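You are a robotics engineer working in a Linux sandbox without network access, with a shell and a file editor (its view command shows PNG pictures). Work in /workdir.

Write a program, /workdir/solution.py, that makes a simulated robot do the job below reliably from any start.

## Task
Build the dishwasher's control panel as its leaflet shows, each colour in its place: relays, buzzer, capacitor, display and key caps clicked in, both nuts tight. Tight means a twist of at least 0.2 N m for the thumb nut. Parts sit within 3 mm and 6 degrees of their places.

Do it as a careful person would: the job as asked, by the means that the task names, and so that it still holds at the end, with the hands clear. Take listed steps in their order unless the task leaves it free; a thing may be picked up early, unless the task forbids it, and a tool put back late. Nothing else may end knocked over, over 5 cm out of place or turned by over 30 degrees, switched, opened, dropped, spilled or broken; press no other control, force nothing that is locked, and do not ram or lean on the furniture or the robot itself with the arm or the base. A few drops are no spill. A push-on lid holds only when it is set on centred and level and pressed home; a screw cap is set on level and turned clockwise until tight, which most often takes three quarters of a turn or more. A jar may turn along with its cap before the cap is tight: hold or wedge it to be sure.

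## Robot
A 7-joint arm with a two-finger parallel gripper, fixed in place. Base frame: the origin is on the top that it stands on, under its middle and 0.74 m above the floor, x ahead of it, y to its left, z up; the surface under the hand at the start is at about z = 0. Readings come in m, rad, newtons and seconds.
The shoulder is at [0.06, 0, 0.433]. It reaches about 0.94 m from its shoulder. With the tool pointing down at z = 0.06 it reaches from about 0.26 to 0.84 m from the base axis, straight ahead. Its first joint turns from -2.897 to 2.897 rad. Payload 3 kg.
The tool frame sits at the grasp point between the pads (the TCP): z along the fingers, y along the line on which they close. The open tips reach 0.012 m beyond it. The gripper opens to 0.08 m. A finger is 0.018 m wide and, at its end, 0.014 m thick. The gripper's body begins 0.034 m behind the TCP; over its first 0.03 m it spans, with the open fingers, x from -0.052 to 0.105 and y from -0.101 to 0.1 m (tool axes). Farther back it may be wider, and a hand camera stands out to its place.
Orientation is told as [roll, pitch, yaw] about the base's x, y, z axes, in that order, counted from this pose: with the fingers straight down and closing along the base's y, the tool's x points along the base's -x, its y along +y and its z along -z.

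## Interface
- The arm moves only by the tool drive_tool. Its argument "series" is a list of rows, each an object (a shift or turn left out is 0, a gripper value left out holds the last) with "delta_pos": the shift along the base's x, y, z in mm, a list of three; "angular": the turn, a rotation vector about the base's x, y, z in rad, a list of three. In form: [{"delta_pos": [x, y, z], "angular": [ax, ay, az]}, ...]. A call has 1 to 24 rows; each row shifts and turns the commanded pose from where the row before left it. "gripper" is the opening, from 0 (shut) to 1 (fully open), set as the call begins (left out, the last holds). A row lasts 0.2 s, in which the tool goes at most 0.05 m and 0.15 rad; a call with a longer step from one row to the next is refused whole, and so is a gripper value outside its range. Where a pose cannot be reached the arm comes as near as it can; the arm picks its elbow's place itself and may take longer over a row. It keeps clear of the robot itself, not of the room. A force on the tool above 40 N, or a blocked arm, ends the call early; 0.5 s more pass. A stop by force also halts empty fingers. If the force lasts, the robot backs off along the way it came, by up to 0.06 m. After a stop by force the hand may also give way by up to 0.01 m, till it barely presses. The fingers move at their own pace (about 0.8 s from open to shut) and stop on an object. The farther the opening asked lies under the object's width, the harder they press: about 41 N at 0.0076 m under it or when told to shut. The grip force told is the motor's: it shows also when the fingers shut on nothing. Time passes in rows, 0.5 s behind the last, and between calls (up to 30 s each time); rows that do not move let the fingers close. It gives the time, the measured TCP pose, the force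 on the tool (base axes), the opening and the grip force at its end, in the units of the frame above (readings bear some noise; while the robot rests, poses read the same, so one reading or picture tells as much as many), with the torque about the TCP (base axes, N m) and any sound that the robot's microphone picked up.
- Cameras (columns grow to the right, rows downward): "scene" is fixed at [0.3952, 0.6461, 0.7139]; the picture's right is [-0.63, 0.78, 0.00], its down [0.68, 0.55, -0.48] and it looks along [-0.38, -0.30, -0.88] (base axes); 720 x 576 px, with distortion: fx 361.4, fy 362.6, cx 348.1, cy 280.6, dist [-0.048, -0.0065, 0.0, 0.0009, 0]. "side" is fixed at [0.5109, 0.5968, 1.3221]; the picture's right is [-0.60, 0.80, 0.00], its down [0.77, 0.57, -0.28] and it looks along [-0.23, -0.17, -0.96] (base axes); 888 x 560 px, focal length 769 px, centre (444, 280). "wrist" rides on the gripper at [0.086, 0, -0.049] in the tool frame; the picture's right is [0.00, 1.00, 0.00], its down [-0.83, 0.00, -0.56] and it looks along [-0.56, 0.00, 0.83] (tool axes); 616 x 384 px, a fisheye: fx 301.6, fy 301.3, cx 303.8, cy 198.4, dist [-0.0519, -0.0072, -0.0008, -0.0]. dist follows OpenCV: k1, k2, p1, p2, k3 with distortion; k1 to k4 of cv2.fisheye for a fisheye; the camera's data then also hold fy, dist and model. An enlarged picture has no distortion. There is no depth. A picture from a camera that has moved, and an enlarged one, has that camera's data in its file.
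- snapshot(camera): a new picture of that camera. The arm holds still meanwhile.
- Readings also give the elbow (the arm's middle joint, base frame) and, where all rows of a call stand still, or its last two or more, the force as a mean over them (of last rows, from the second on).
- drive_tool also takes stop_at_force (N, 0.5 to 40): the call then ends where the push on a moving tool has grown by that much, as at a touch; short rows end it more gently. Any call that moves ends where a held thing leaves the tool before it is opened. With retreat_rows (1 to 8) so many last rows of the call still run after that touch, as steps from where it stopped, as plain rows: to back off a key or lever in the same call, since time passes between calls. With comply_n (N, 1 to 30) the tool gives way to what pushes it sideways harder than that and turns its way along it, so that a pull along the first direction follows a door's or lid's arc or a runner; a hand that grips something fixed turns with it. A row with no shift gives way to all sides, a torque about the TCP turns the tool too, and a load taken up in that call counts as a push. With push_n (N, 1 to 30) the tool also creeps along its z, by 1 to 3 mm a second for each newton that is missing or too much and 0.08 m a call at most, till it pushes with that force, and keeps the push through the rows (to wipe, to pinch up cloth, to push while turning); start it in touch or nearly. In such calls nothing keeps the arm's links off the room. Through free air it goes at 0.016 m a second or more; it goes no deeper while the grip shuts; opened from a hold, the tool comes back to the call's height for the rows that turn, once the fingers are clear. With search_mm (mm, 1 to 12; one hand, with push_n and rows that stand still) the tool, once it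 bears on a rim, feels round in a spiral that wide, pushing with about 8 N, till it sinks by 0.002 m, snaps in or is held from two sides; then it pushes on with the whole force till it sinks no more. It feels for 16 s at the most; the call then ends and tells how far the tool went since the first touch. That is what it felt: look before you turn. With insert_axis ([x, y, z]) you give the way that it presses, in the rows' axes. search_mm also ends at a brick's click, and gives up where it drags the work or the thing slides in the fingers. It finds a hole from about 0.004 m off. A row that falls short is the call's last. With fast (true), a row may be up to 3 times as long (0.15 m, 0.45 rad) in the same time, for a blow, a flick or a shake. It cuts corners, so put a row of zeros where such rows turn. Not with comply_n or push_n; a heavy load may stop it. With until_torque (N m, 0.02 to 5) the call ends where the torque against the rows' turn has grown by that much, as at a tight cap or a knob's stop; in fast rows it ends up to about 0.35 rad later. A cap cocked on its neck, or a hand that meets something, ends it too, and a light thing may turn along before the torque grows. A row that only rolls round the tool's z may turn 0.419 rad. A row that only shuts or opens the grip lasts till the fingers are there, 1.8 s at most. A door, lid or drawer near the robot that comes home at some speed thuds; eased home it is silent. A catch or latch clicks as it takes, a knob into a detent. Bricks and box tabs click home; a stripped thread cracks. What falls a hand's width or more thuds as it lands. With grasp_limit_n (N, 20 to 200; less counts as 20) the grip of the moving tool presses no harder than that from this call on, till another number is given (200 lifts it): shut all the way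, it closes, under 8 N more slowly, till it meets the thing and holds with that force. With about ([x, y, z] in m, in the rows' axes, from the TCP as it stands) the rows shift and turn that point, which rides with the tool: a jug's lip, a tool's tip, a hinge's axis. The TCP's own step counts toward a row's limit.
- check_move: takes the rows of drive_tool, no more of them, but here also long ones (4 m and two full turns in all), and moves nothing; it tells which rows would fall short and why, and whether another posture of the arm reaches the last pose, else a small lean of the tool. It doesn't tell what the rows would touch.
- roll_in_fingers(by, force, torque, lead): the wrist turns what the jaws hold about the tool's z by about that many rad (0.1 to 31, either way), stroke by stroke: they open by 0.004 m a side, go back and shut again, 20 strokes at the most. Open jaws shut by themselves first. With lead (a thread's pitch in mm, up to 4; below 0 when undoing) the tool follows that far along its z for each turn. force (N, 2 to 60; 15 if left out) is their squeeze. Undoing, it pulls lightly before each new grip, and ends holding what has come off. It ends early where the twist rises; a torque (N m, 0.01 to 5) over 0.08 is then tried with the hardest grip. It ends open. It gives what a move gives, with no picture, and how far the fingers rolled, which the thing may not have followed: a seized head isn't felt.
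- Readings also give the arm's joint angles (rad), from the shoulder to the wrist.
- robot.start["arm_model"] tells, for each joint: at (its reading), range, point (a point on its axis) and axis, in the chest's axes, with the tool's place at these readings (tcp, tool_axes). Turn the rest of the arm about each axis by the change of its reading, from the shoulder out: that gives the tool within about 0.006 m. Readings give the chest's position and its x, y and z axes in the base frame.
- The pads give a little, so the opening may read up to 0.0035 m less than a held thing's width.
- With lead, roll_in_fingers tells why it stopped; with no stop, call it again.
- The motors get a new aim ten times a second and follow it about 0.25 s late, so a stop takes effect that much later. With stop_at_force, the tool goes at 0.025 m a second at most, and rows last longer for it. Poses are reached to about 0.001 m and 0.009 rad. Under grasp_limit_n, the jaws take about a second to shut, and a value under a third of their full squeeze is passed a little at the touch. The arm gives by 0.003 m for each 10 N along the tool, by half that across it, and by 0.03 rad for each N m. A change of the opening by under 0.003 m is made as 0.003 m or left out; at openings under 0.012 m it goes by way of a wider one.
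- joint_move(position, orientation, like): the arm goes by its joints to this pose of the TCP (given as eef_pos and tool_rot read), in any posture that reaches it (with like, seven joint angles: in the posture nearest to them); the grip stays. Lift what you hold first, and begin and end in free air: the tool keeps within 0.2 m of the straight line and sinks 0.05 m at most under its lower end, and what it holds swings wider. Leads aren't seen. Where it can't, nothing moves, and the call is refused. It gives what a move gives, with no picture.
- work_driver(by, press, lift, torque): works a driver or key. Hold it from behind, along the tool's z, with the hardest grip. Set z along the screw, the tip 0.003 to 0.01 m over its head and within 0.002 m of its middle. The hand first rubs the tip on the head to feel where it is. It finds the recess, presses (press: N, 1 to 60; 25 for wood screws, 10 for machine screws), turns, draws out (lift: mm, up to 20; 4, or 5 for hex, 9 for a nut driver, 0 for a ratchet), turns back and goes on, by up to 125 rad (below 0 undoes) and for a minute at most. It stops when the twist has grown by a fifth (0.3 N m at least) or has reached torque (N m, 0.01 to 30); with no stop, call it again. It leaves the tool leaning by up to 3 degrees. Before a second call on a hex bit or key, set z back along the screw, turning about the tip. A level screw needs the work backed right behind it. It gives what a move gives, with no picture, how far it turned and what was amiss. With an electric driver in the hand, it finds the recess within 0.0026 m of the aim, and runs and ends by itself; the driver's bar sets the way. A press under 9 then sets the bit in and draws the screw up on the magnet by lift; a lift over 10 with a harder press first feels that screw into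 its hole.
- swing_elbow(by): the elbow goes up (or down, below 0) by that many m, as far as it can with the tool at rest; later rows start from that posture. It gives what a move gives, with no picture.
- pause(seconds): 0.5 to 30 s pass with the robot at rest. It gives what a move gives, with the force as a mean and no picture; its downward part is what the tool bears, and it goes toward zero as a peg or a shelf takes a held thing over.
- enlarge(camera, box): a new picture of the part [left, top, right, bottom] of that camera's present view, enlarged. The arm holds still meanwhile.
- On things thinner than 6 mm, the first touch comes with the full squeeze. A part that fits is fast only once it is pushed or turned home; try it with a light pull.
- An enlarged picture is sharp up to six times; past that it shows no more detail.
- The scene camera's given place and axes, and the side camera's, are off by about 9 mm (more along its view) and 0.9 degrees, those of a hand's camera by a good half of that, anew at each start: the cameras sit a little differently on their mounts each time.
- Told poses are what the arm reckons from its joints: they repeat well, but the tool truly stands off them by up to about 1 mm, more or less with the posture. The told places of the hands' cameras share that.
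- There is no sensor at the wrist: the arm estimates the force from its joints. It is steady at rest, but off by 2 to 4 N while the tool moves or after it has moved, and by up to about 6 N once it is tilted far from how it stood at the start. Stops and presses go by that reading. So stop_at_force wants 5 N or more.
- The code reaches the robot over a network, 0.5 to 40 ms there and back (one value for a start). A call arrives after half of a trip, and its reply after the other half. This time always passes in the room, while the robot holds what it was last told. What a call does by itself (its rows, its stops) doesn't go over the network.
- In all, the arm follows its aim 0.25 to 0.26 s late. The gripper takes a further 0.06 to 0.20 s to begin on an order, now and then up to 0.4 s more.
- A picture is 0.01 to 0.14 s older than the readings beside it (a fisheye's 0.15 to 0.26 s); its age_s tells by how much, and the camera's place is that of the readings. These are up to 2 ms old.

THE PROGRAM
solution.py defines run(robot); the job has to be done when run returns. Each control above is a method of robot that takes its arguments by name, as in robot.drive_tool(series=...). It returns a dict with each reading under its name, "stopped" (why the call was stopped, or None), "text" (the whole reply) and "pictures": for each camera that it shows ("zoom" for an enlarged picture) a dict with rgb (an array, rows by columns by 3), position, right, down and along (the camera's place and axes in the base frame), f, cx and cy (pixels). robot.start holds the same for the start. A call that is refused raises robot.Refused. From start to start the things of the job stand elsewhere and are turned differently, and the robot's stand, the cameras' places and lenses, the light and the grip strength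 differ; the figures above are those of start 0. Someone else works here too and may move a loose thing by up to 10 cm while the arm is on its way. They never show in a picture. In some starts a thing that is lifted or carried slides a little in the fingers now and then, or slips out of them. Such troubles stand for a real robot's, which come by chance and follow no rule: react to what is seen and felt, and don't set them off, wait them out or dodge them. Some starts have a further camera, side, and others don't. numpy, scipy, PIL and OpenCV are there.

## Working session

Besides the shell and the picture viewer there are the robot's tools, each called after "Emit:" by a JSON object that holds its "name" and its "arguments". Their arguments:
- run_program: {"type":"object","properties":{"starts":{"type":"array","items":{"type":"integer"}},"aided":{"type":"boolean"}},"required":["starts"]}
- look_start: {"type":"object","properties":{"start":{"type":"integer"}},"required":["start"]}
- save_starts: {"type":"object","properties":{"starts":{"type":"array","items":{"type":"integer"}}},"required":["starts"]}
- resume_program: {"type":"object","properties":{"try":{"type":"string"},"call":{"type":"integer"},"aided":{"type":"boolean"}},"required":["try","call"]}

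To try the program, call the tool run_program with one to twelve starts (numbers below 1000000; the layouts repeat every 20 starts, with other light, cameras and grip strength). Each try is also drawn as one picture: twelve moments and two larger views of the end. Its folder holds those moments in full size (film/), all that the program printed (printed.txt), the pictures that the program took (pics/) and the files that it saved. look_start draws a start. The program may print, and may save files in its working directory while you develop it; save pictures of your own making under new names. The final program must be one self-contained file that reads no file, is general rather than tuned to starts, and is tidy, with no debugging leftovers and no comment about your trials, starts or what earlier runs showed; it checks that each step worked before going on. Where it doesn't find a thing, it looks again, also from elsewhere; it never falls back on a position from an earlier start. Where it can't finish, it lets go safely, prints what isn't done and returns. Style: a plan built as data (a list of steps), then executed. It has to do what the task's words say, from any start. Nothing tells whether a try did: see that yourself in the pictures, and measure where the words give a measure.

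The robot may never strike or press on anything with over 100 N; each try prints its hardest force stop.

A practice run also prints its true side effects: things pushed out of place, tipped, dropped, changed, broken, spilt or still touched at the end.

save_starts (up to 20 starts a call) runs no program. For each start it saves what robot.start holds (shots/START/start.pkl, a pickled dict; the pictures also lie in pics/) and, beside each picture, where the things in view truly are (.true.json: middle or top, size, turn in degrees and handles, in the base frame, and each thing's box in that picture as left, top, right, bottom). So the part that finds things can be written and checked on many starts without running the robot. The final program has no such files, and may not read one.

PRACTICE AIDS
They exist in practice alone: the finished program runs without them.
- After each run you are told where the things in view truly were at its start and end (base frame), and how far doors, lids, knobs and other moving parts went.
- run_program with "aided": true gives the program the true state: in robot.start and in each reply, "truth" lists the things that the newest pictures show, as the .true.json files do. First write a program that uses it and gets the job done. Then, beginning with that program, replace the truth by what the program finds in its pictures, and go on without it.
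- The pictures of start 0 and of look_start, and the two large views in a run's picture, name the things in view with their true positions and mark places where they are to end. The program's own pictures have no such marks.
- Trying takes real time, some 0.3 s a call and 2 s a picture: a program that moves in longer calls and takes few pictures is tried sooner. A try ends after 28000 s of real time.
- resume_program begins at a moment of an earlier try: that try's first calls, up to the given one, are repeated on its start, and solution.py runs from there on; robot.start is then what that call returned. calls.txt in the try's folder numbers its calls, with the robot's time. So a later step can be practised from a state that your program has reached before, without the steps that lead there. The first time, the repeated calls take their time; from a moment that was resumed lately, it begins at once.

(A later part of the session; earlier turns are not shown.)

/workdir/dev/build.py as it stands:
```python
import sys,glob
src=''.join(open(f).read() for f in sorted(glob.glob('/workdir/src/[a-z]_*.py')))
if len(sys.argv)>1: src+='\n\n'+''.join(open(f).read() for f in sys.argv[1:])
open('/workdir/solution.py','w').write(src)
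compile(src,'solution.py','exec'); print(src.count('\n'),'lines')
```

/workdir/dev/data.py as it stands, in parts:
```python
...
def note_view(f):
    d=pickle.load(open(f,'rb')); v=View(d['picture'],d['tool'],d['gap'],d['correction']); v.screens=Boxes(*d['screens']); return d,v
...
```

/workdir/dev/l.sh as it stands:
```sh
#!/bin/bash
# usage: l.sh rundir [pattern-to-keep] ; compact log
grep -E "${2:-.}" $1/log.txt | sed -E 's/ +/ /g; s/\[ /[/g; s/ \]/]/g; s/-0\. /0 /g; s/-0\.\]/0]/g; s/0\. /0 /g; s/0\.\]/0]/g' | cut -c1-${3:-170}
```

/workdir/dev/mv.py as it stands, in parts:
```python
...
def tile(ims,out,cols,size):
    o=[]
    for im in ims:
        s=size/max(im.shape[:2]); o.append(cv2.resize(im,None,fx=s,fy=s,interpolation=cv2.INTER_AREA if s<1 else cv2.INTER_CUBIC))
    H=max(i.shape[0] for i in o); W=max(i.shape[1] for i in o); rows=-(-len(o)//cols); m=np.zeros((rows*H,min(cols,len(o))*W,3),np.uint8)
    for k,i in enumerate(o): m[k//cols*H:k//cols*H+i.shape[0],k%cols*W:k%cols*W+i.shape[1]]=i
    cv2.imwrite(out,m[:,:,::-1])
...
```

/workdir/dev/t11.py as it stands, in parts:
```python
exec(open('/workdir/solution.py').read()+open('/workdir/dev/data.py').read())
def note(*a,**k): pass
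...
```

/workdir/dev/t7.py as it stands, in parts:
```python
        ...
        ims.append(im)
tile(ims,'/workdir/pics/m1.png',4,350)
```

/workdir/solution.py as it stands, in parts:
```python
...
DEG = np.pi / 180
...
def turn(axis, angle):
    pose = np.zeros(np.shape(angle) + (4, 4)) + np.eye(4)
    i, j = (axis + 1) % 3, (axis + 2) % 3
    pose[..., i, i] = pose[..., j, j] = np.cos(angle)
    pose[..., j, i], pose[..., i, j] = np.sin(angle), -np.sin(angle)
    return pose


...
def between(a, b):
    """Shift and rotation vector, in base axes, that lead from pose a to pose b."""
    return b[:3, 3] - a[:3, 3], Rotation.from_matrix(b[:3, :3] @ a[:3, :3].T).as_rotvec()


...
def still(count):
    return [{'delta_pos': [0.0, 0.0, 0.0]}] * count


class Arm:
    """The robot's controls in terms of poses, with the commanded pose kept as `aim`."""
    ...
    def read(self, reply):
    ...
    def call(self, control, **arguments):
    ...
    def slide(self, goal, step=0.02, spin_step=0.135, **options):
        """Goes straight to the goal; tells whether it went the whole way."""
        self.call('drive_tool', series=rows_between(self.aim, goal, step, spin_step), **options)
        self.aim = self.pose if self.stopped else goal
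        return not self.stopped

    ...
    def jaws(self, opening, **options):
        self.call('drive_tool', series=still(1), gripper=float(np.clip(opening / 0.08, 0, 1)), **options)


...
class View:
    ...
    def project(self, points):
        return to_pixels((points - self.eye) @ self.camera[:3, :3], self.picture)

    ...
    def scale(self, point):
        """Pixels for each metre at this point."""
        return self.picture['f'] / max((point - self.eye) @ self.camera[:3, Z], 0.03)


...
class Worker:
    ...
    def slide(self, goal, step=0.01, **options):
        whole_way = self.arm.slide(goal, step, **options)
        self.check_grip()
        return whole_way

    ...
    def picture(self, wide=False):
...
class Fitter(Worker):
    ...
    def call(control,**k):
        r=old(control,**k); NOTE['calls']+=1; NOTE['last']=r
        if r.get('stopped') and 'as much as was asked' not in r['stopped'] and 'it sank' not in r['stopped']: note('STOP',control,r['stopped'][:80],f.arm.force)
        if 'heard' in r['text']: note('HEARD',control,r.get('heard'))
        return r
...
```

Emit:
{"name": "run_program", "arguments": {"starts": [6], "aided": true}}

```text
start 6: the program ran to its end; ended at 1467 s after 830 calls; force stops 0; side effects: none; picture: runs/019_start6/film.png
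truly, at the start (base frame, m): circuit board middle [0.046, 0.674, 0.012], turned 23.0 degrees; panel fascia middle [0.247, -0.007, 0.021], turned -74.0 degrees; black relay middle [0.495, 0.604, 0.011], turned 3.0 degrees; blue relay middle [0.36, 0.617, 0.011], turned -7.0 degrees; orange relay middle [0.213, 0.559, 0.011], turned 166.0 degrees; display module middle [0.068, 0.435, 0.012], turned 134.0 degrees; round buzzer middle [0.471, 0.695, 0.008], turned -62.0 degrees; brown capacitor middle [0.419, 0.557, 0.007], turned 174.0 degrees; red key cap middle [0.327, 0.369, 0.008], turned 29.0 degrees; white key cap middle [0.449, -0.023, 0.008], turned 45.0 degrees; yellow key cap middle [0.349, 0.228, 0.008], turned 32.0 degrees; purple key cap middle [0.435, 0.117, 0.008], turned 96.0 degrees; green key cap middle [0.374, 0.362, 0.008], turned 6.0 degrees; thumb nut middle [0.411, 0.184, 0.008], turned -168.0 degrees; thumb nut middle [0.363, 0.445, 0.008], turned -124.0 degrees
truly, at the end (base frame, m): circuit board middle [0.243, 0.35, 0.03], turned -90.0 degrees; panel fascia middle [0.243, 0.349, 0.045], turned -90.0 degrees; display module middle [0.22, 0.422, 0.033], turned -90.0 degrees; red key cap middle [0.22, 0.371, 0.047], turned 90.0 degrees; white key cap middle [0.22, 0.341, 0.047], turned 90.0 degrees; yellow key cap middle [0.22, 0.312, 0.047], turned -90.0 degrees; purple key cap middle [0.221, 0.282, 0.047], turned 90.0 degrees; green key cap middle [0.22, 0.251, 0.047], turned 91.0 degrees; thumb nut middle [0.261, 0.232, 0.057], turned 97.0 degrees; thumb nut middle [0.239, 0.468, 0.058], turned 161.0 degrees; panel leaflet middle [0.572, 0.35, 0.133], turned -90.0 degrees
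The control panel is built.
```

```bash
cd /workdir && dev/l.sh runs/019_start6 'REFUSED|followed|PRINT|STOP|HEARD|clicked|press|lower|feel|nut' 230 | grep -v 'refit\|grip\|target\|STOP.*twist'; dev/l.sh runs/019_start6 twist 190 | grep -v STOP | head -22
```

```text
c24 sight left nut 0.8139 [363.4 444.6 7.5] [0 0 1.]
c24 sight right nut 0.767 [409.3 181.5 7.5] [0 0 1.]
c56 lower circuit board 0.003 [0.4 -0.1 2.9]mm [0.2 0 0]deg [-0.4 -0.6 -1.3]
c80 lower black relay -3.469e-18 stopped in row 15: t [0.4 0.3 1.5]mm [0 -0.2 0.1]deg [1.1 1.4 1.]
c81 HEARD drive_tool snap
c81 feel it sank and bears again, or is held from t [1.8 1.7 0.8]
c84 clicked black relay True [('black relay', [0.264, 0.443, 0.031], -90.0, 0)]
c103 lower blue relay 0 [-0.2 0.6 1.2]mm [-0.1 -0.1 -0.1]deg [1.3 -0.4 0.8]
c104 HEARD drive_tool snap
c104 feel it sank and bears again, or is held from t [-1.8 -7.9 29.4]
c107 clicked blue relay True [('blue relay', [0.265, 0.414, 0.031], -90.0, 0)]
c129 lower orange relay 3.469e-18 [0.1 0.7 1.8]mm [0.1 -0.2 0.2]deg [-0.4 -0.5 5.7]
c130 HEARD drive_tool snap
c130 feel it sank and bears again, or is held from t [-0.1 0.2 0.9]
c133 clicked orange relay True [('orange relay', [0.263, 0.383, 0.031], 90.0, 0)]
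c148 REFUSED ed: it found no way there; nothing moved [0.986, 0.869, -0.063, 1.696, -1.148, 0.339, -1.979] [0.954, 0.468, -0.144, 2.451, -2.311, -0.077, -0.777]
c149 followed [-0.1, -0.02, 0.06, 0.04, 0.17, 0.03, -0.21] [0.2 0.3 0.9]mm [0.1 0.2 -0.2]deg
c155 lower buzzer 0 stopped in row 15: t [0.2 0.5 2.7]mm [0.1 0.1 0.2]deg [2.6 -0.3 1.4]
c156 HEARD drive_tool snap
c156 feel it sank and bears again, or is held from t [1.1 0.3 0.1]
c159 clicked buzzer True [('round buzzer', [0.263, 0.304, 0.029], -77.0, 0)]
c201 lower capacitor 6.939e-18 [0.5 0.8 1.2]mm [0.1 -0.1 0.1]deg [1.5 -0.6 5.2]
c202 HEARD drive_tool snap
c202 feel it sank and bears again, or is held from t [1.4 0.3 1.5]
c205 clicked capacitor True [('brown capacitor', [0.264, 0.266, 0.031], -164.0, 0)]
c223 lower display 0 stopped in row 15: t [0.3 0.2 3.4]mm [0.2 -0.2 0.1]deg [1.5 0 1.1]
c224 HEARD drive_tool snap
c224 feel it sank and bears again, or is held from t [0.4 0.3 -1.8]
c227 clicked display True [('display module', [0.22, 0.422, 0.033], -90.0, 0)]
c241 REFUSED ed: it found no way there; nothing moved [0.449, 0.199, 0.572, 2.948, 1.283, -0.262, -1.983] [0.573, 0.033, 0.471, 2.723, -0.039, 0.39, -3.631]
c242 followed [-0.15, 0.0, 0.15, -0.0, -0.02, 0.0, 0.02] [0 0.1 0.2]mm [-0.2 -0.1 -0.2]deg
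c250 lower fascia 0 [0.1 0.8 -0.2]mm [0.1 0.1 0]deg [-0.9 0 1.8]
c271 #31 in hand left nut 0.744
c273 lower left nut 0.002 stopped in row 9: th [0.2 0.5 13.8]mm [0 -0.1 0.2]deg [2. -0.1 0]
c274 feel it sank and bears again, or is held from t [0.4 -0.3 0.7]
c275 lower left nut 0.002 stopped in row 3: th [-0.2 2.3 8.3]mm [0.1 -0.1 0.2]deg [1. 0.1 0.3]
c289 STOP drive_tool stopped in row 14: the torque grew by the amount asked; the commanded pose is no [1.9 0.7 -0.2]
c297 STOP drive_tool stopped in row 9: the torque grew by the amount asked; the commanded pose is now [0.5 0.6 0.2]
c313 STOP drive_tool stopped in row 11: the torque grew by the amount asked; the commanded pose is no [1.4 1.3 0.2]
c341 STOP drive_tool stopped in row 4: the torque grew by the amount asked; the commanded pose is now [0.8 -1. 1.3]
c357 STOP drive_tool stopped in row 17: the torque grew by the amount asked; the commanded pose is no [2.3 1. 1.4]
c365 STOP drive_tool stopped in row 6: the torque grew by the amount asked; the commanded pose is now [0.3 2. -0.5]
c369 STOP drive_tool stopped in row 7: the torque grew by the amount asked; the commanded pose is now [1.1 -0.7 -0.3]
c374 #33 seated left nut 0.7655 [0.4 1.1 -1.3]mm [0 0 14.9]deg
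c375 nut [('thumb nut', [0.239, 0.468, 0.058], 161.0, 0)]
c391 #35 in hand right nut 0.7512
c393 lower right nut 0.002 stopped in row 11: t [0.8 0.4 6.5]mm [-0.3 0 0.1]deg [0.2 0 1.7]
c402 STOP drive_tool stopped in row 3: the torque grew by the amount asked; the commanded pose is now [-0.3 1.1 0.5]
c422 STOP drive_tool stopped in row 14: the torque grew by the amount asked; the commanded pose is no [0 -0.6 -1.]
c430 STOP drive_tool stopped in row 6: the torque grew by the amount asked; the commanded pose is now [1.1 -0.4 0.5]
c446 STOP drive_tool stopped in row 5: the torque grew by the amount asked; the commanded pose is now [1.7 0.5 -1.1]
c462 STOP drive_tool stopped in row 5: the torque grew by the amount asked; the commanded pose is now [1.4 0.1 1.5]
c478 STOP drive_tool stopped in row 5: the torque grew by the amount asked; the commanded pose is now [2.5 -0.8 -0.8]
c494 STOP drive_tool stopped in row 7: the torque grew by the amount asked; the commanded pose is now [2.3 1.5 0.2]
c498 STOP drive_tool stopped in row 8: the torque grew by the amount asked; the commanded pose is now [1.3 -1.3 1.5]
c503 #37 seated right nut 0.7111 [-0.8 0.7 -1.2]mm [0 0 -0.1]deg
c504 nut [('thumb nut', [0.261, 0.232, 0.057], 97.0, 0)]
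c570 lower red key cap 0.008 stopped in row 13: t [0 0.1 15.9]mm [0.1 0.1 0]deg [0.7 0.9 -0.8]
c571 feel it sank and bears again, or is held from t [1.3 -0.8 -0.3]
c572 lower red key cap 0.008 [1.1 2.5 6.9]mm [0.2 0 0]deg [1.6 -1. -0.8]
c579 press stopped in row 23: the force on the tool changed by as much [0.5 0.5 -0.2]mm [-0.1 0.1 0.2]deg [1.1 0 0.7]
c581 clicked red key cap False [('red key cap', [0.22, 0.371, 0.047], 91.0, 180)]
c632 lower white key cap 0.008 stopped in row 13: t [0.1 -0.1 15.2]mm [-0.1 0 0.1]deg [0.2 -0.8 1.]
c633 feel it sank and bears again, or is held from t [1. 0.7 0.2]
c634 lower white key cap 0.008 [0.8 1.8 6.6]mm [0.3 0 0.2]deg [1.3 -0.5 -0.8]
c641 press stopped in row 22: the force on the tool changed by as much [0.2 0.4 -0.3]mm [0.2 0 -0.2]deg [0.9 -1.3 0.6]
c643 clicked white key cap False [('white key cap', [0.221, 0.341, 0.047], 90.0, 180)]
c683 lower yellow key cap 0.008 stopped in row 13: t [0 0.7 15.2]mm [0 -0.1 -0.1]deg [1.4 -1.1 0.4]
c684 feel it sank and bears again, or is held from t [1.3 0.3 2.6]
c685 lower yellow key cap 0.008 [0.7 -0.9 6.6]mm [0.1 -0.1 -0.1]deg [1.2 0.7 1.5]
c693 HEARD drive_tool snap
c693 press stopped in row 21: the force on the tool changed by as much [0.3 -0.1 -0.1]mm [0.1 -0.3 -0.1]deg [1.3 0.6 0.8]
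c695 clicked yellow key cap True [('yellow key cap', [0.22, 0.312, 0.047], -90.0, 0)]
c744 lower purple key cap 0.008 stopped in row 12: t [-0.4 0.1 18.5]mm [-0.2 -0.2 0.2]deg [0.8 -0.7 1.]
c745 feel it sank and bears again, or is held from t [2.9 0.4 0.8]
c746 lower purple key cap 0.008 [-1.8 -1.5 7.2]mm [0.7 0 0.1]deg [2.9 0.4 0.9]
c753 press stopped in row 18: the force on the tool changed by as much [-0.8 -0.8 0.5]mm [0 -0.2 0.2]deg [0.3 -2. 2.7]
c755 clicked purple key cap False [('purple key cap', [0.221, 0.282, 0.047], 90.0, 180)]
c812 lower green key cap 0.008 stopped in row 13: t [-0.2 -0.3 16.6]mm [-0.3 0 -0.2]deg [-0.4 -0.6 -0.5]
c813 feel it sank and bears again, or is held from t [0.2 -0.7 1.2]
c814 lower green key cap 0.008 [0.5 1.7 6.9]mm [0 0 0.8]deg [0.5 -0.7 -0.1]
c822 press stopped in row 20: the force on the tool changed by as much [-0.1 0 -0.2]mm [0 0.1 -0.2]deg [2.8 -1.1 1.3]
c824 clicked green key cap False [('green key cap', [0.22, 0.251, 0.047], 91.0, 180)]
c828 PRINT The control panel is built. 1164s
c285 twist False [1.1 1.4 0.2]mm [0 -0.2 -160]deg 0.0258 [3.1 3.1 4.8] [-0.14, 0.09, 0.01]
c289 twist stopped in row 14: the torque grew by the amount asked; the commanded [0.8 0.6 0]mm [0.2 0 -90.8]deg 0.0265 [1.9 0.7 -0.2] [-0.05, -0.06, -0.01]
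c293 twist False [1.3 0.9 0]mm [0 -0.1 -28.6]deg 0.026 [4. -1.1 4.1] [-0.12, -0.01, -0.03]
c297 twist stopped in row 9: the torque grew by the amount asked; the commanded p [1.3 0.5 -0.2]mm [0 -0.1 -64.4]deg 0.0265 [0.5 0.6 0.2] [-0.1, -0.03, 0.07]
c301 twist False [0.8 0 -0.9]mm [0 -0.1 -28.7]deg 0.0262 [1.6 -3.2 5.1] [0.02, 0.0, 0.02]
c305 twist False [1.3 1.4 -1.7]mm [0.2 -0.2 -160.3]deg 0.0265 [3.3 7.1 0.7] [-0.04, 0.21, -0.12]
c309 twist False [1.3 1.3 -1.3]mm [0.2 0 -160.4]deg 0.0262 [3.4 3.6 3.9] [0.12, 0.06, 0.05]
c313 twist stopped in row 11: the torque grew by the amount asked; the commanded [0.7 0.3 -0.8]mm [0.4 -0.2 -77.7]deg 0.0258 [1.4 1.3 0.2] [-0.09, 0.07, -0.01]
c317 twist False [1.1 0.2 0.7]mm [0.1 -0.1 -28.3]deg 0.026 [0.7 -0.9 3.5] [-0.25, -0.16, -0.03]
c321 twist False [1.3 0.6 -0.5]mm [0.1 0.2 -159.9]deg 0.0265 [5.4 -0.3 1.4] [-0.1, 0.02, 0.06]
c325 twist False [1.2 0.9 -0.5]mm [0.2 0 -160]deg 0.026 [6.7 -1.9 3.8] [-0.18, 0.11, -0.09]
c329 twist False [1.3 0.7 -0.5]mm [0.2 0.4 -159.9]deg 0.0265 [5.3 -2.4 5.2] [-0.05, 0.19, -0.05]
c333 twist False [1.3 0.8 -0.4]mm [0.2 0.3 -159.8]deg 0.0265 [4.9 -2.9 4.] [0.02, 0.08, 0.09]
c337 twist False [1.3 0.9 -1.]mm [0 0.2 -160]deg 0.0258 [4.4 -0.7 1.6] [-0.24, 0.05, -0.01]
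c341 twist stopped in row 4: the torque grew by the amount asked; the commanded p [1. 0.2 -0.2]mm [-0.1 0.2 -25.6]deg 0.0262 [0.8 -1. 1.3] [-0.14, -0.13, 0.13]
c345 twist False [0.9 0.1 0.2]mm [-0.1 -0.3 -28.4]deg 0.0255 [3.7 -1.5 6.4] [-0.15, -0.05, -0.15]
c349 twist False [0.9 1.7 -0.9]mm [0 0 -160.1]deg 0.0258 [4.1 1.1 0.4] [-0.03, 0.06, 0.02]
c353 twist False [1.1 1. -0.8]mm [0.1 0.2 -160]deg 0.0265 [3.9 2.3 1.5] [-0.06, 0.13, 0.15]
c357 twist stopped in row 17: the torque grew by the amount asked; the commanded [1.1 0.7 -0.8]mm [0.1 -0.2 -123.1]deg 0.0262 [2.3 1. 1.4] [-0.07, 0.15, 0.18]
c361 twist False [1.3 0.7 0.9]mm [0 0.1 -28.5]deg 0.0255 [3.3 0.7 4.3] [-0.18, -0.05, 0.09]
c365 twist stopped in row 6: the torque grew by the amount asked; the commanded p [0.6 -0.2 0.5]mm [0 -0.1 -32.]deg 0.026 [0.3 2. -0.5] [-0.19, -0.26, 0.18]
c369 twist stopped in row 7: the torque grew by the amount asked; the commanded p [1. 0.1 0]mm [0.2 -0.2 -7.2]deg 0.0255 [1.1 -0.7 -0.3] [-0.05, 0.01, -0.1]
```

```bash
cd /workdir && dev/l.sh runs/019_start6 '#.*key cap' 90 | cut -d'[' -f1 | tr '\n' ';'; ls runs/019_start6/pics | tail -3; ls runs/019_start6/film
```

```text
c188 #19 sight white key cap 0.9214 ;c512 #38 sight green key cap 0.8519 ;c512 #39 refit red key cap 0.8838 ;c522 #40 in hand red key cap 0.9609;c530 #41 refit red key cap 1.01 ;c541 #42 in hand red key cap 0.8235;c552 #43 sight red key cap 0.9989 ;c552 #44 refit red key cap 0.9989 ;c558 #45 refit red key cap 0.954 ;c568 #46 in hand red key cap 0.9431;c568 #47 target red key cap 0.5514 ;c588 #48 refit white key cap 0.9849 ;c599 #49 in hand white key cap 0.818;c611 #50 refit white key cap 0 ;c615 #51 sight white key cap 0.7137 ;c620 #52 refit white key cap 0.681 ;c630 #53 in hand white key cap 0.5275;c630 #54 target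 white key cap 0.5599 ;c650 #55 refit yellow key cap 0.8418 ;c661 #56 in hand yellow key cap 0.8657;c671 #57 sight yellow key cap 0.9796 ;c671 #58 refit yellow key cap 0.9796 ;c681 #59 in hand yellow key cap 0.8634;c681 #60 target yellow key cap 0.4474 ;c703 #61 refit purple key cap 1.002 ;c716 #62 in hand purple key cap 0.8924;c726 #63 sight purple key cap 0.8388 ;c726 #64 refit purple key cap 0.8388 ;c732 #65 refit purple key cap 0.9737 ;c742 #66 in hand purple key cap 0.8973;c742 #67 target purple key cap 0.5819 ;c761 #68 refit green key cap 0.6971 ;c771 #69 in hand green key cap 0.8595;c779 #70 refit green key cap 0.9776 ;c790 #71 in hand green key cap 0.8389;c799 #72 sight green key cap 0.8432 ;c799 #73 refit green key cap 0.8432 ;c810 #74 in hand green key cap 0.9595;c810 #75 target green key cap 0.6262 ;887_wrist.png
891_zoom.json
891_zoom.png
00_0s.png
01_48s.png
02_97s.png
03_140s.png
04_236s.png
05_333s.png
06_509s.png
07_707s.png
08_874s.png
09_1025s.png
10_1268s.png
11_1467s.png
```

```bash
cd /workdir && cat > dev/crop.py <<'E'
exec(open('/workdir/solution.py').read()+open('/workdir/dev/data.py').read())
d0=sys.argv[1]; ims=[]
for n in sys.argv[3:]:
    d,v=note_view(f'{d0}/n{int(n):03d}.pkl'); P=d['poses'][0]
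    c=v.project(P[None,:3,3])[0]; r=int(.022*v.scale(P[:3,3]))
    im=cv2.getRectSubPix(v.picture['rgb'],(2*r,2*r),c.tolist()); im=cv2.resize(im,(400,400),interpolation=cv2.INTER_CUBIC)
    im=np.uint8(255*(im/255.)**.7); cv2.putText(im,n,(4,16),0,.6,(0,255,255),1); ims.append(im)
tile(ims,'/workdir/pics/m1.png',int(sys.argv[2]),400)
E
python3 dev/crop.py runs/019_start6 4 39 40 41 42 44 46 55 56 58 59 61 62 64 66 73 74
```

```text
(no output)
```

View /workdir/pics/m1.png

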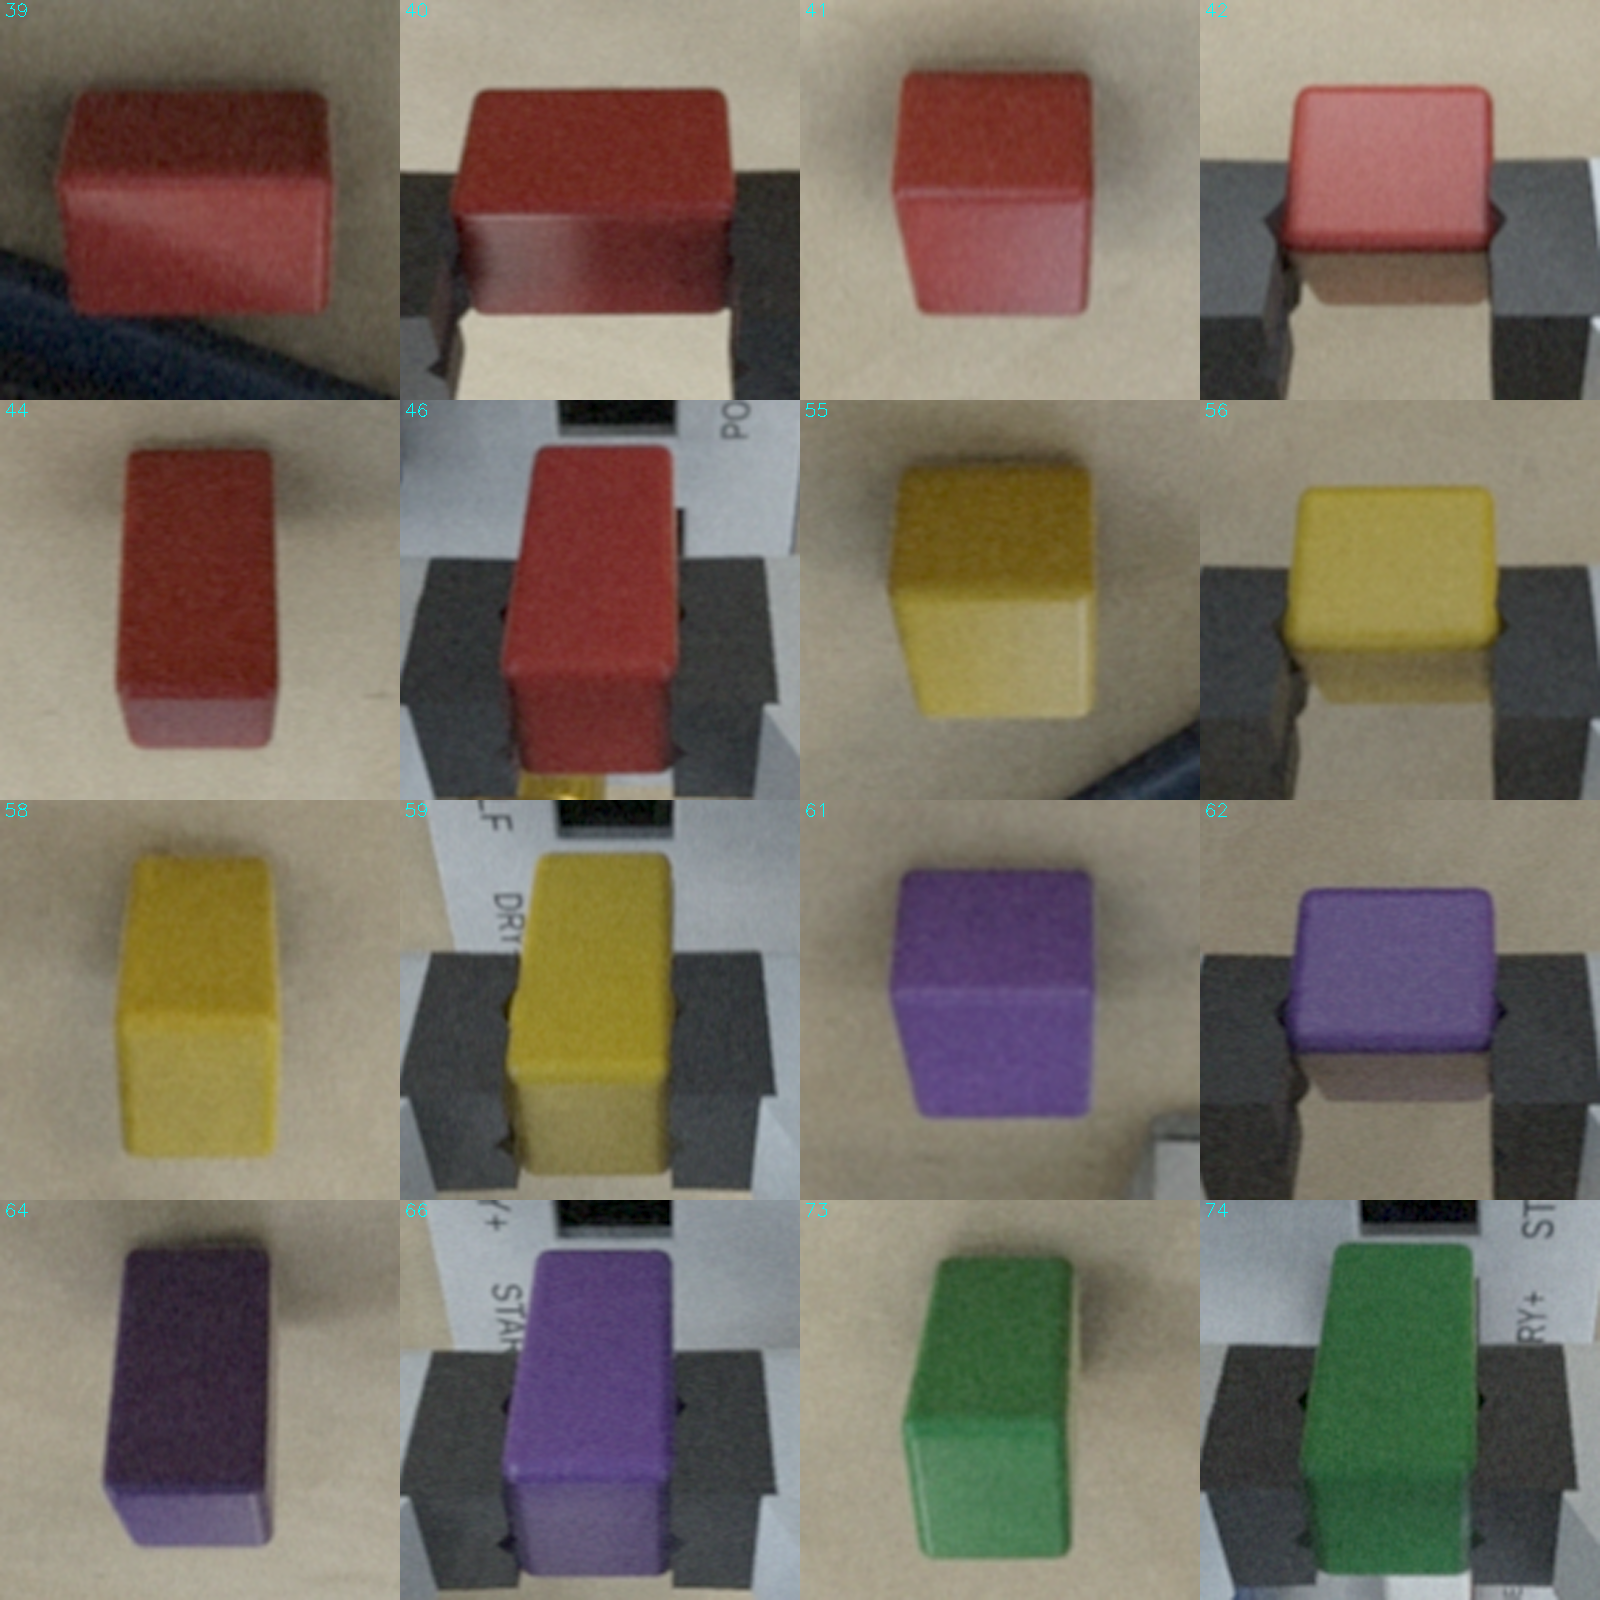

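```bash
cd /workdir && dev/l.sh runs/019_start6 '^c(55[28]|568|620|630|671|681|73[2]|742|799|810) ' 120 | grep -v sight; python3 dev/build.py && cat >> solution.py <<'E'

def run(robot):
    arm=Arm(robot); home=arm.pose
    def rd():
        r=arm.call('drive_tool',series=still(3)); return r['wrist_torque'][2], r.get('heard')
    arm.jaws(0,grasp_limit_n=200); print(arm.gap, rd())
    for k in range(1,15):
        arm.slide(home@turn(Z,.025*k)); t=rd(); print(k,round(between(home,arm.pose)[1][2]/DEG,1),t,arm.stopped[:50],end='; ')
    arm.jaws(.034); print(rd())
    arm.slide(home); arm.jaws(0); print('undo',rd())
    for k in range(1,12):
        arm.slide(home@turn(Z,-.025*k)); t=rd(); print(k,round(between(home,arm.pose)[1][2]/DEG,1),t,arm.stopped[:50],end='; ')
E
```

```text
c552 #44 refit red key cap 0.9989 [4.4 -1.6 -0.9]mm [180 -3. 0]deg
c558 #45 refit red key cap 0.954 [-0.5 1.2 -0.5]mm [0 0 0.6]deg
c568 grasp 0 0.9431 [0 0.2 -0.2]mm [0 0 0]deg
c568 grasp 0.08 0.9565 [0 0.2 -0.3]mm [0 -0.4 0]deg
c568 grasp 0.15 0.9657 [0.3 0.2 -0.4]mm [0 -1.8 0]deg
c568 #46 in hand red key cap 0.9431
c568 #47 target red key cap 0.5514 [-0.9 -2.8 0.1]mm [0 0 -0.1]deg
c620 #52 refit white key cap 0.681 [0.4 -0.3 0]mm [0 0 0.4]deg
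c630 grasp 0 0.3282 [0 0.3 0.1]mm [0 0 0]deg
c630 grasp 0.08 0.6075 [0 0.3 1.4]mm [0 2.5 0]deg
c630 grasp 0.15 0.4279 [2.4 0.5 -1.2]mm [0 -11.1 0]deg
c630 #53 in hand white key cap 0.5275
c630 #54 target white key cap 0.5599 [-1. -2.5 0.1]mm [0 0 -0.2]deg
c671 #58 refit yellow key cap 0.9796 [-3.7 2. -0.4]mm [0 0 -0.5]deg
c681 grasp 0 0.5677 [-0.1 0.2 -0.7]mm [0 0 0]deg
c681 grasp 0.08 0.9434 [0 0.1 -0.6]mm [0 -11. 0]deg
c681 grasp 0.15 0.9757 [-1.6 0.1 0]mm [0 -1.8 0]deg
c681 #59 in hand yellow key cap 0.8634
c681 #60 target yellow key cap 0.4474 [0.7 -0.4 -1.3]mm [0 0 -0.1]deg
c732 #65 refit purple key cap 0.9737 [0.4 0.9 -0.4]mm [0 0 0.7]deg
c742 grasp 0 0.7978 [-0.1 0.5 -0.7]mm [0 0 0]deg
c742 grasp 0.08 0.9773 [0 0.5 -0.6]mm [0 -7.8 0]deg
c742 grasp 0.15 0.9875 [-0.8 0.5 -0.4]mm [0 -3.3 0]deg
c742 #66 in hand purple key cap 0.8973
c742 #67 target purple key cap 0.5819 [0.9 0 -1.]mm [0 0 -0.2]deg
c799 #73 refit green key cap 0.8432 [-4.8 2.3 -0.2]mm [0 0 -2.2]deg
c810 grasp 0 0.9595 [0.1 0.5 0.4]mm [0 0 0]deg
c810 grasp 0.08 0.9605 [0 0.5 0.5]mm [0 0.3 0]deg
c810 grasp 0.15 0.9652 [0.4 0.5 0.4]mm [0 -2.6 0]deg
c810 #74 in hand green key cap 0.9595
c810 #75 target green key cap 0.6262 [-1. -2.1 -0.3]mm [0 0 0]deg
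1823 lines
```

Emit:
{"name": "resume_program", "arguments": {"try": "runs/019_start6", "call": 371}}

```text
start 6: the program ran to its end; ended at 724 s after 57 calls; force stops 0; side effects: panel nut1 is still touched; picture: runs/020_start6/film.png
truly, at the start (base frame, m): circuit board middle [0.046, 0.674, 0.012], turned 23.0 degrees; panel fascia middle [0.247, -0.007, 0.021], turned -74.0 degrees; black relay middle [0.495, 0.604, 0.011], turned 3.0 degrees; blue relay middle [0.36, 0.617, 0.011], turned -7.0 degrees; orange relay middle [0.213, 0.559, 0.011], turned 166.0 degrees; display module middle [0.068, 0.435, 0.012], turned 134.0 degrees; round buzzer middle [0.471, 0.695, 0.008], turned -62.0 degrees; brown capacitor middle [0.419, 0.557, 0.007], turned 174.0 degrees; red key cap middle [0.327, 0.369, 0.008], turned 29.0 degrees; white key cap middle [0.449, -0.023, 0.008], turned 45.0 degrees; yellow key cap middle [0.349, 0.228, 0.008], turned 32.0 degrees; purple key cap middle [0.435, 0.117, 0.008], turned 96.0 degrees; green key cap middle [0.374, 0.362, 0.008], turned 6.0 degrees; thumb nut middle [0.411, 0.184, 0.008], turned -168.0 degrees; thumb nut middle [0.363, 0.445, 0.008], turned -124.0 degrees
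truly, at the end (base frame, m): circuit board middle [0.242, 0.35, 0.03], turned -90.0 degrees; panel fascia middle [0.243, 0.349, 0.045], turned -90.0 degrees; display module middle [0.219, 0.422, 0.033], turned -90.0 degrees; red key cap middle [0.327, 0.369, 0.008], turned 29.0 degrees; white key cap middle [0.449, -0.023, 0.008], turned 45.0 degrees; yellow key cap middle [0.349, 0.228, 0.008], turned 32.0 degrees; purple key cap middle [0.435, 0.117, 0.008], turned 96.0 degrees; green key cap middle [0.374, 0.362, 0.008], turned 6.0 degrees; thumb nut middle [0.411, 0.184, 0.008], turned -168.0 degrees; thumb nut middle [0.239, 0.468, 0.058], turned 158.0 degrees; panel leaflet middle [0.572, 0.35, 0.133], turned -90.0 degrees
0.0258 (-0.26, None)
1 -1.5 (-0.23, None) ; 2 -2.8 (-0.28, None) ; 3 -4.3 (-0.1, None) ; 4 -5.8 (-0.08, None) ; 5 -6.9 (0.03, None) ; 6 -8.1 (0.09, None) ; 7 -9.5 (0.1, None) ; 8 -11.0 (0.08, None) ; 9 -12.6 (0.13, None) ; 10 -13.7 (0.23, None) ; 11 -15.2 (0.19, None) ; 12 -16.6 (0.21, None) ; 13 -18.2 (0.1, None) ; 14 -19.3 (0.16, None) ; (-0.08, None)
undo (-0.17, None)
1 1.3 (-0.28, None) ; 2 2.6 (-0.19, None) ; 3 4.1 (-0.16, None) ; 4 5.6 (-0.23, None) ; 5 7.0 (-0.36, None) ; 6 8.5 (-0.18, None) ; 7 10.0 (-0.09, None) ; 8 11.3 (-0.22, None) ; 9 12.8 (-0.07, None) ; 10 14.4 (0.0, None) ; 11 15.5 (0.01, None) ;
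```

```bash
cd /workdir && python3 dev/build.py && cat >> solution.py <<'E'

def run(robot):
    arm=Arm(robot); home=arm.pose
    def rd(pic=True):
        t=np.mean([arm.call('drive_tool',series=still(1))['wrist_torque'][2] for _ in range(3)]); y=''
        if pic: y=[t_['yaw'] for t_ in arm.call('snapshot',camera='wrist')['truth'] if 'nut' in t_['name'] and t_['centre'][2]>.03]
        return '%.2f'%t,y
    print('open',[ (arm.slide(home@turn(Z,a*DEG)),rd(False)[0])[1] for a in range(0,121,8)]); arm.slide(home)
    arm.jaws(0,grasp_limit_n=200); print(arm.gap, rd())
    for a in [*range(-8,-41,-8),*range(-32,121,8)]:
        arm.slide(home@turn(Z,a*DEG),spin_step=.04); print(a,*rd(),arm.gap,arm.stopped[:50],end='; ')
    arm.jaws(.034); print(rd())
E
cat >> solution.py <<'E'
_old=Arm.read
def _read(self,r):
    _old(self,r)
    if 'heard' in r['text']: print('HEARD',r.get('heard'))
Arm.read=_read
E
```

```text
1823 lines
```

Emit:
{"name": "resume_program", "arguments": {"try": "runs/019_start6", "call": 371, "aided": true}}

```text
start 6: the program ran to its end; ended at 818 s after 200 calls; force stops 0; side effects: none; picture: runs/021_start6/film.png
truly, at the start (base frame, m): circuit board middle [0.046, 0.674, 0.012], turned 23.0 degrees; panel fascia middle [0.247, -0.007, 0.021], turned -74.0 degrees; black relay middle [0.495, 0.604, 0.011], turned 3.0 degrees; blue relay middle [0.36, 0.617, 0.011], turned -7.0 degrees; orange relay middle [0.213, 0.559, 0.011], turned 166.0 degrees; display module middle [0.068, 0.435, 0.012], turned 134.0 degrees; round buzzer middle [0.471, 0.695, 0.008], turned -62.0 degrees; brown capacitor middle [0.419, 0.557, 0.007], turned 174.0 degrees; red key cap middle [0.327, 0.369, 0.008], turned 29.0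 degrees; white key cap middle [0.449, -0.023, 0.008], turned 45.0 degrees; yellow key cap middle [0.349, 0.228, 0.008], turned 32.0 degrees; purple key cap middle [0.435, 0.117, 0.008], turned 96.0 degrees; green key cap middle [0.374, 0.362, 0.008], turned 6.0 degrees; thumb nut middle [0.411, 0.184, 0.008], turned -168.0 degrees; thumb nut middle [0.363, 0.445, 0.008], turned -124.0 degrees
truly, at the end (base frame, m): circuit board middle [0.242, 0.35, 0.03], turned -90.0 degrees; panel fascia middle [0.243, 0.349, 0.045], turned -90.0 degrees; display module middle [0.219, 0.422, 0.033], turned -90.0 degrees; red key cap middle [0.327, 0.369, 0.008], turned 29.0 degrees; white key cap middle [0.449, -0.023, 0.008], turned 45.0 degrees; yellow key cap middle [0.349, 0.228, 0.008], turned 32.0 degrees; purple key cap middle [0.435, 0.117, 0.008], turned 96.0 degrees; green key cap middle [0.374, 0.362, 0.008], turned 6.0 degrees; thumb nut middle [0.411, 0.184, 0.008], turned -168.0 degrees; thumb nut middle [0.239, 0.468, 0.058], turned 154.0 degrees; panel leaflet middle [0.572, 0.35, 0.133], turned -90.0 degrees
open ['-0.11', '-0.07', '0.02', '0.03', '-0.18', '-0.13', '0.00', '0.01', '-0.06', '-0.02', '-0.09', '0.05', '0.04', '-0.11', '0.06', '-0.03']
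0.0258 ('-0.08', [163.0])
-8 -0.12 [172.0] 0.0255 ; -16 -0.07 [-180.0] 0.0255 ; -24 -0.05 [-172.0] 0.0258 ; -32 -0.17 [-163.0] 0.0255 ; -40 -0.12 [-155.0] 0.0255 ; -32 0.02 [-162.0] 0.0255 ; -24 0.02 [-170.0] 0.0255 ; -16 0.03 [-178.0] 0.0255 ; -8 0.02 [174.0] 0.0255 ; 0 -0.09 [168.0] 0.0255 ; 8 0.14 [163.0] 0.0255 ; 16 0.32 [157.0] 0.0255 ; 24 0.12 [157.0] 0.026 ; 32 -0.07 [157.0] 0.026 ; 40 0.01 [157.0] 0.0255 ; 48 0.29 [156.0] 0.0255 ; 56 0.27 [156.0] 0.026 ; 64 0.17 [156.0] 0.026 ; 72 0.06 [156.0] 0.0255 ; 80 0.21 [155.0] 0.0255 ; 88 0.15 [155.0] 0.026 ; 96 -0.05 [154.0] 0.026 ; 104 -0.12 [154.0] 0.0255 ; 112 -0.01 [154.0] 0.0258 ; 120 -0.02 [154.0] 0.026 ; ('-0.07', [154.0])
```

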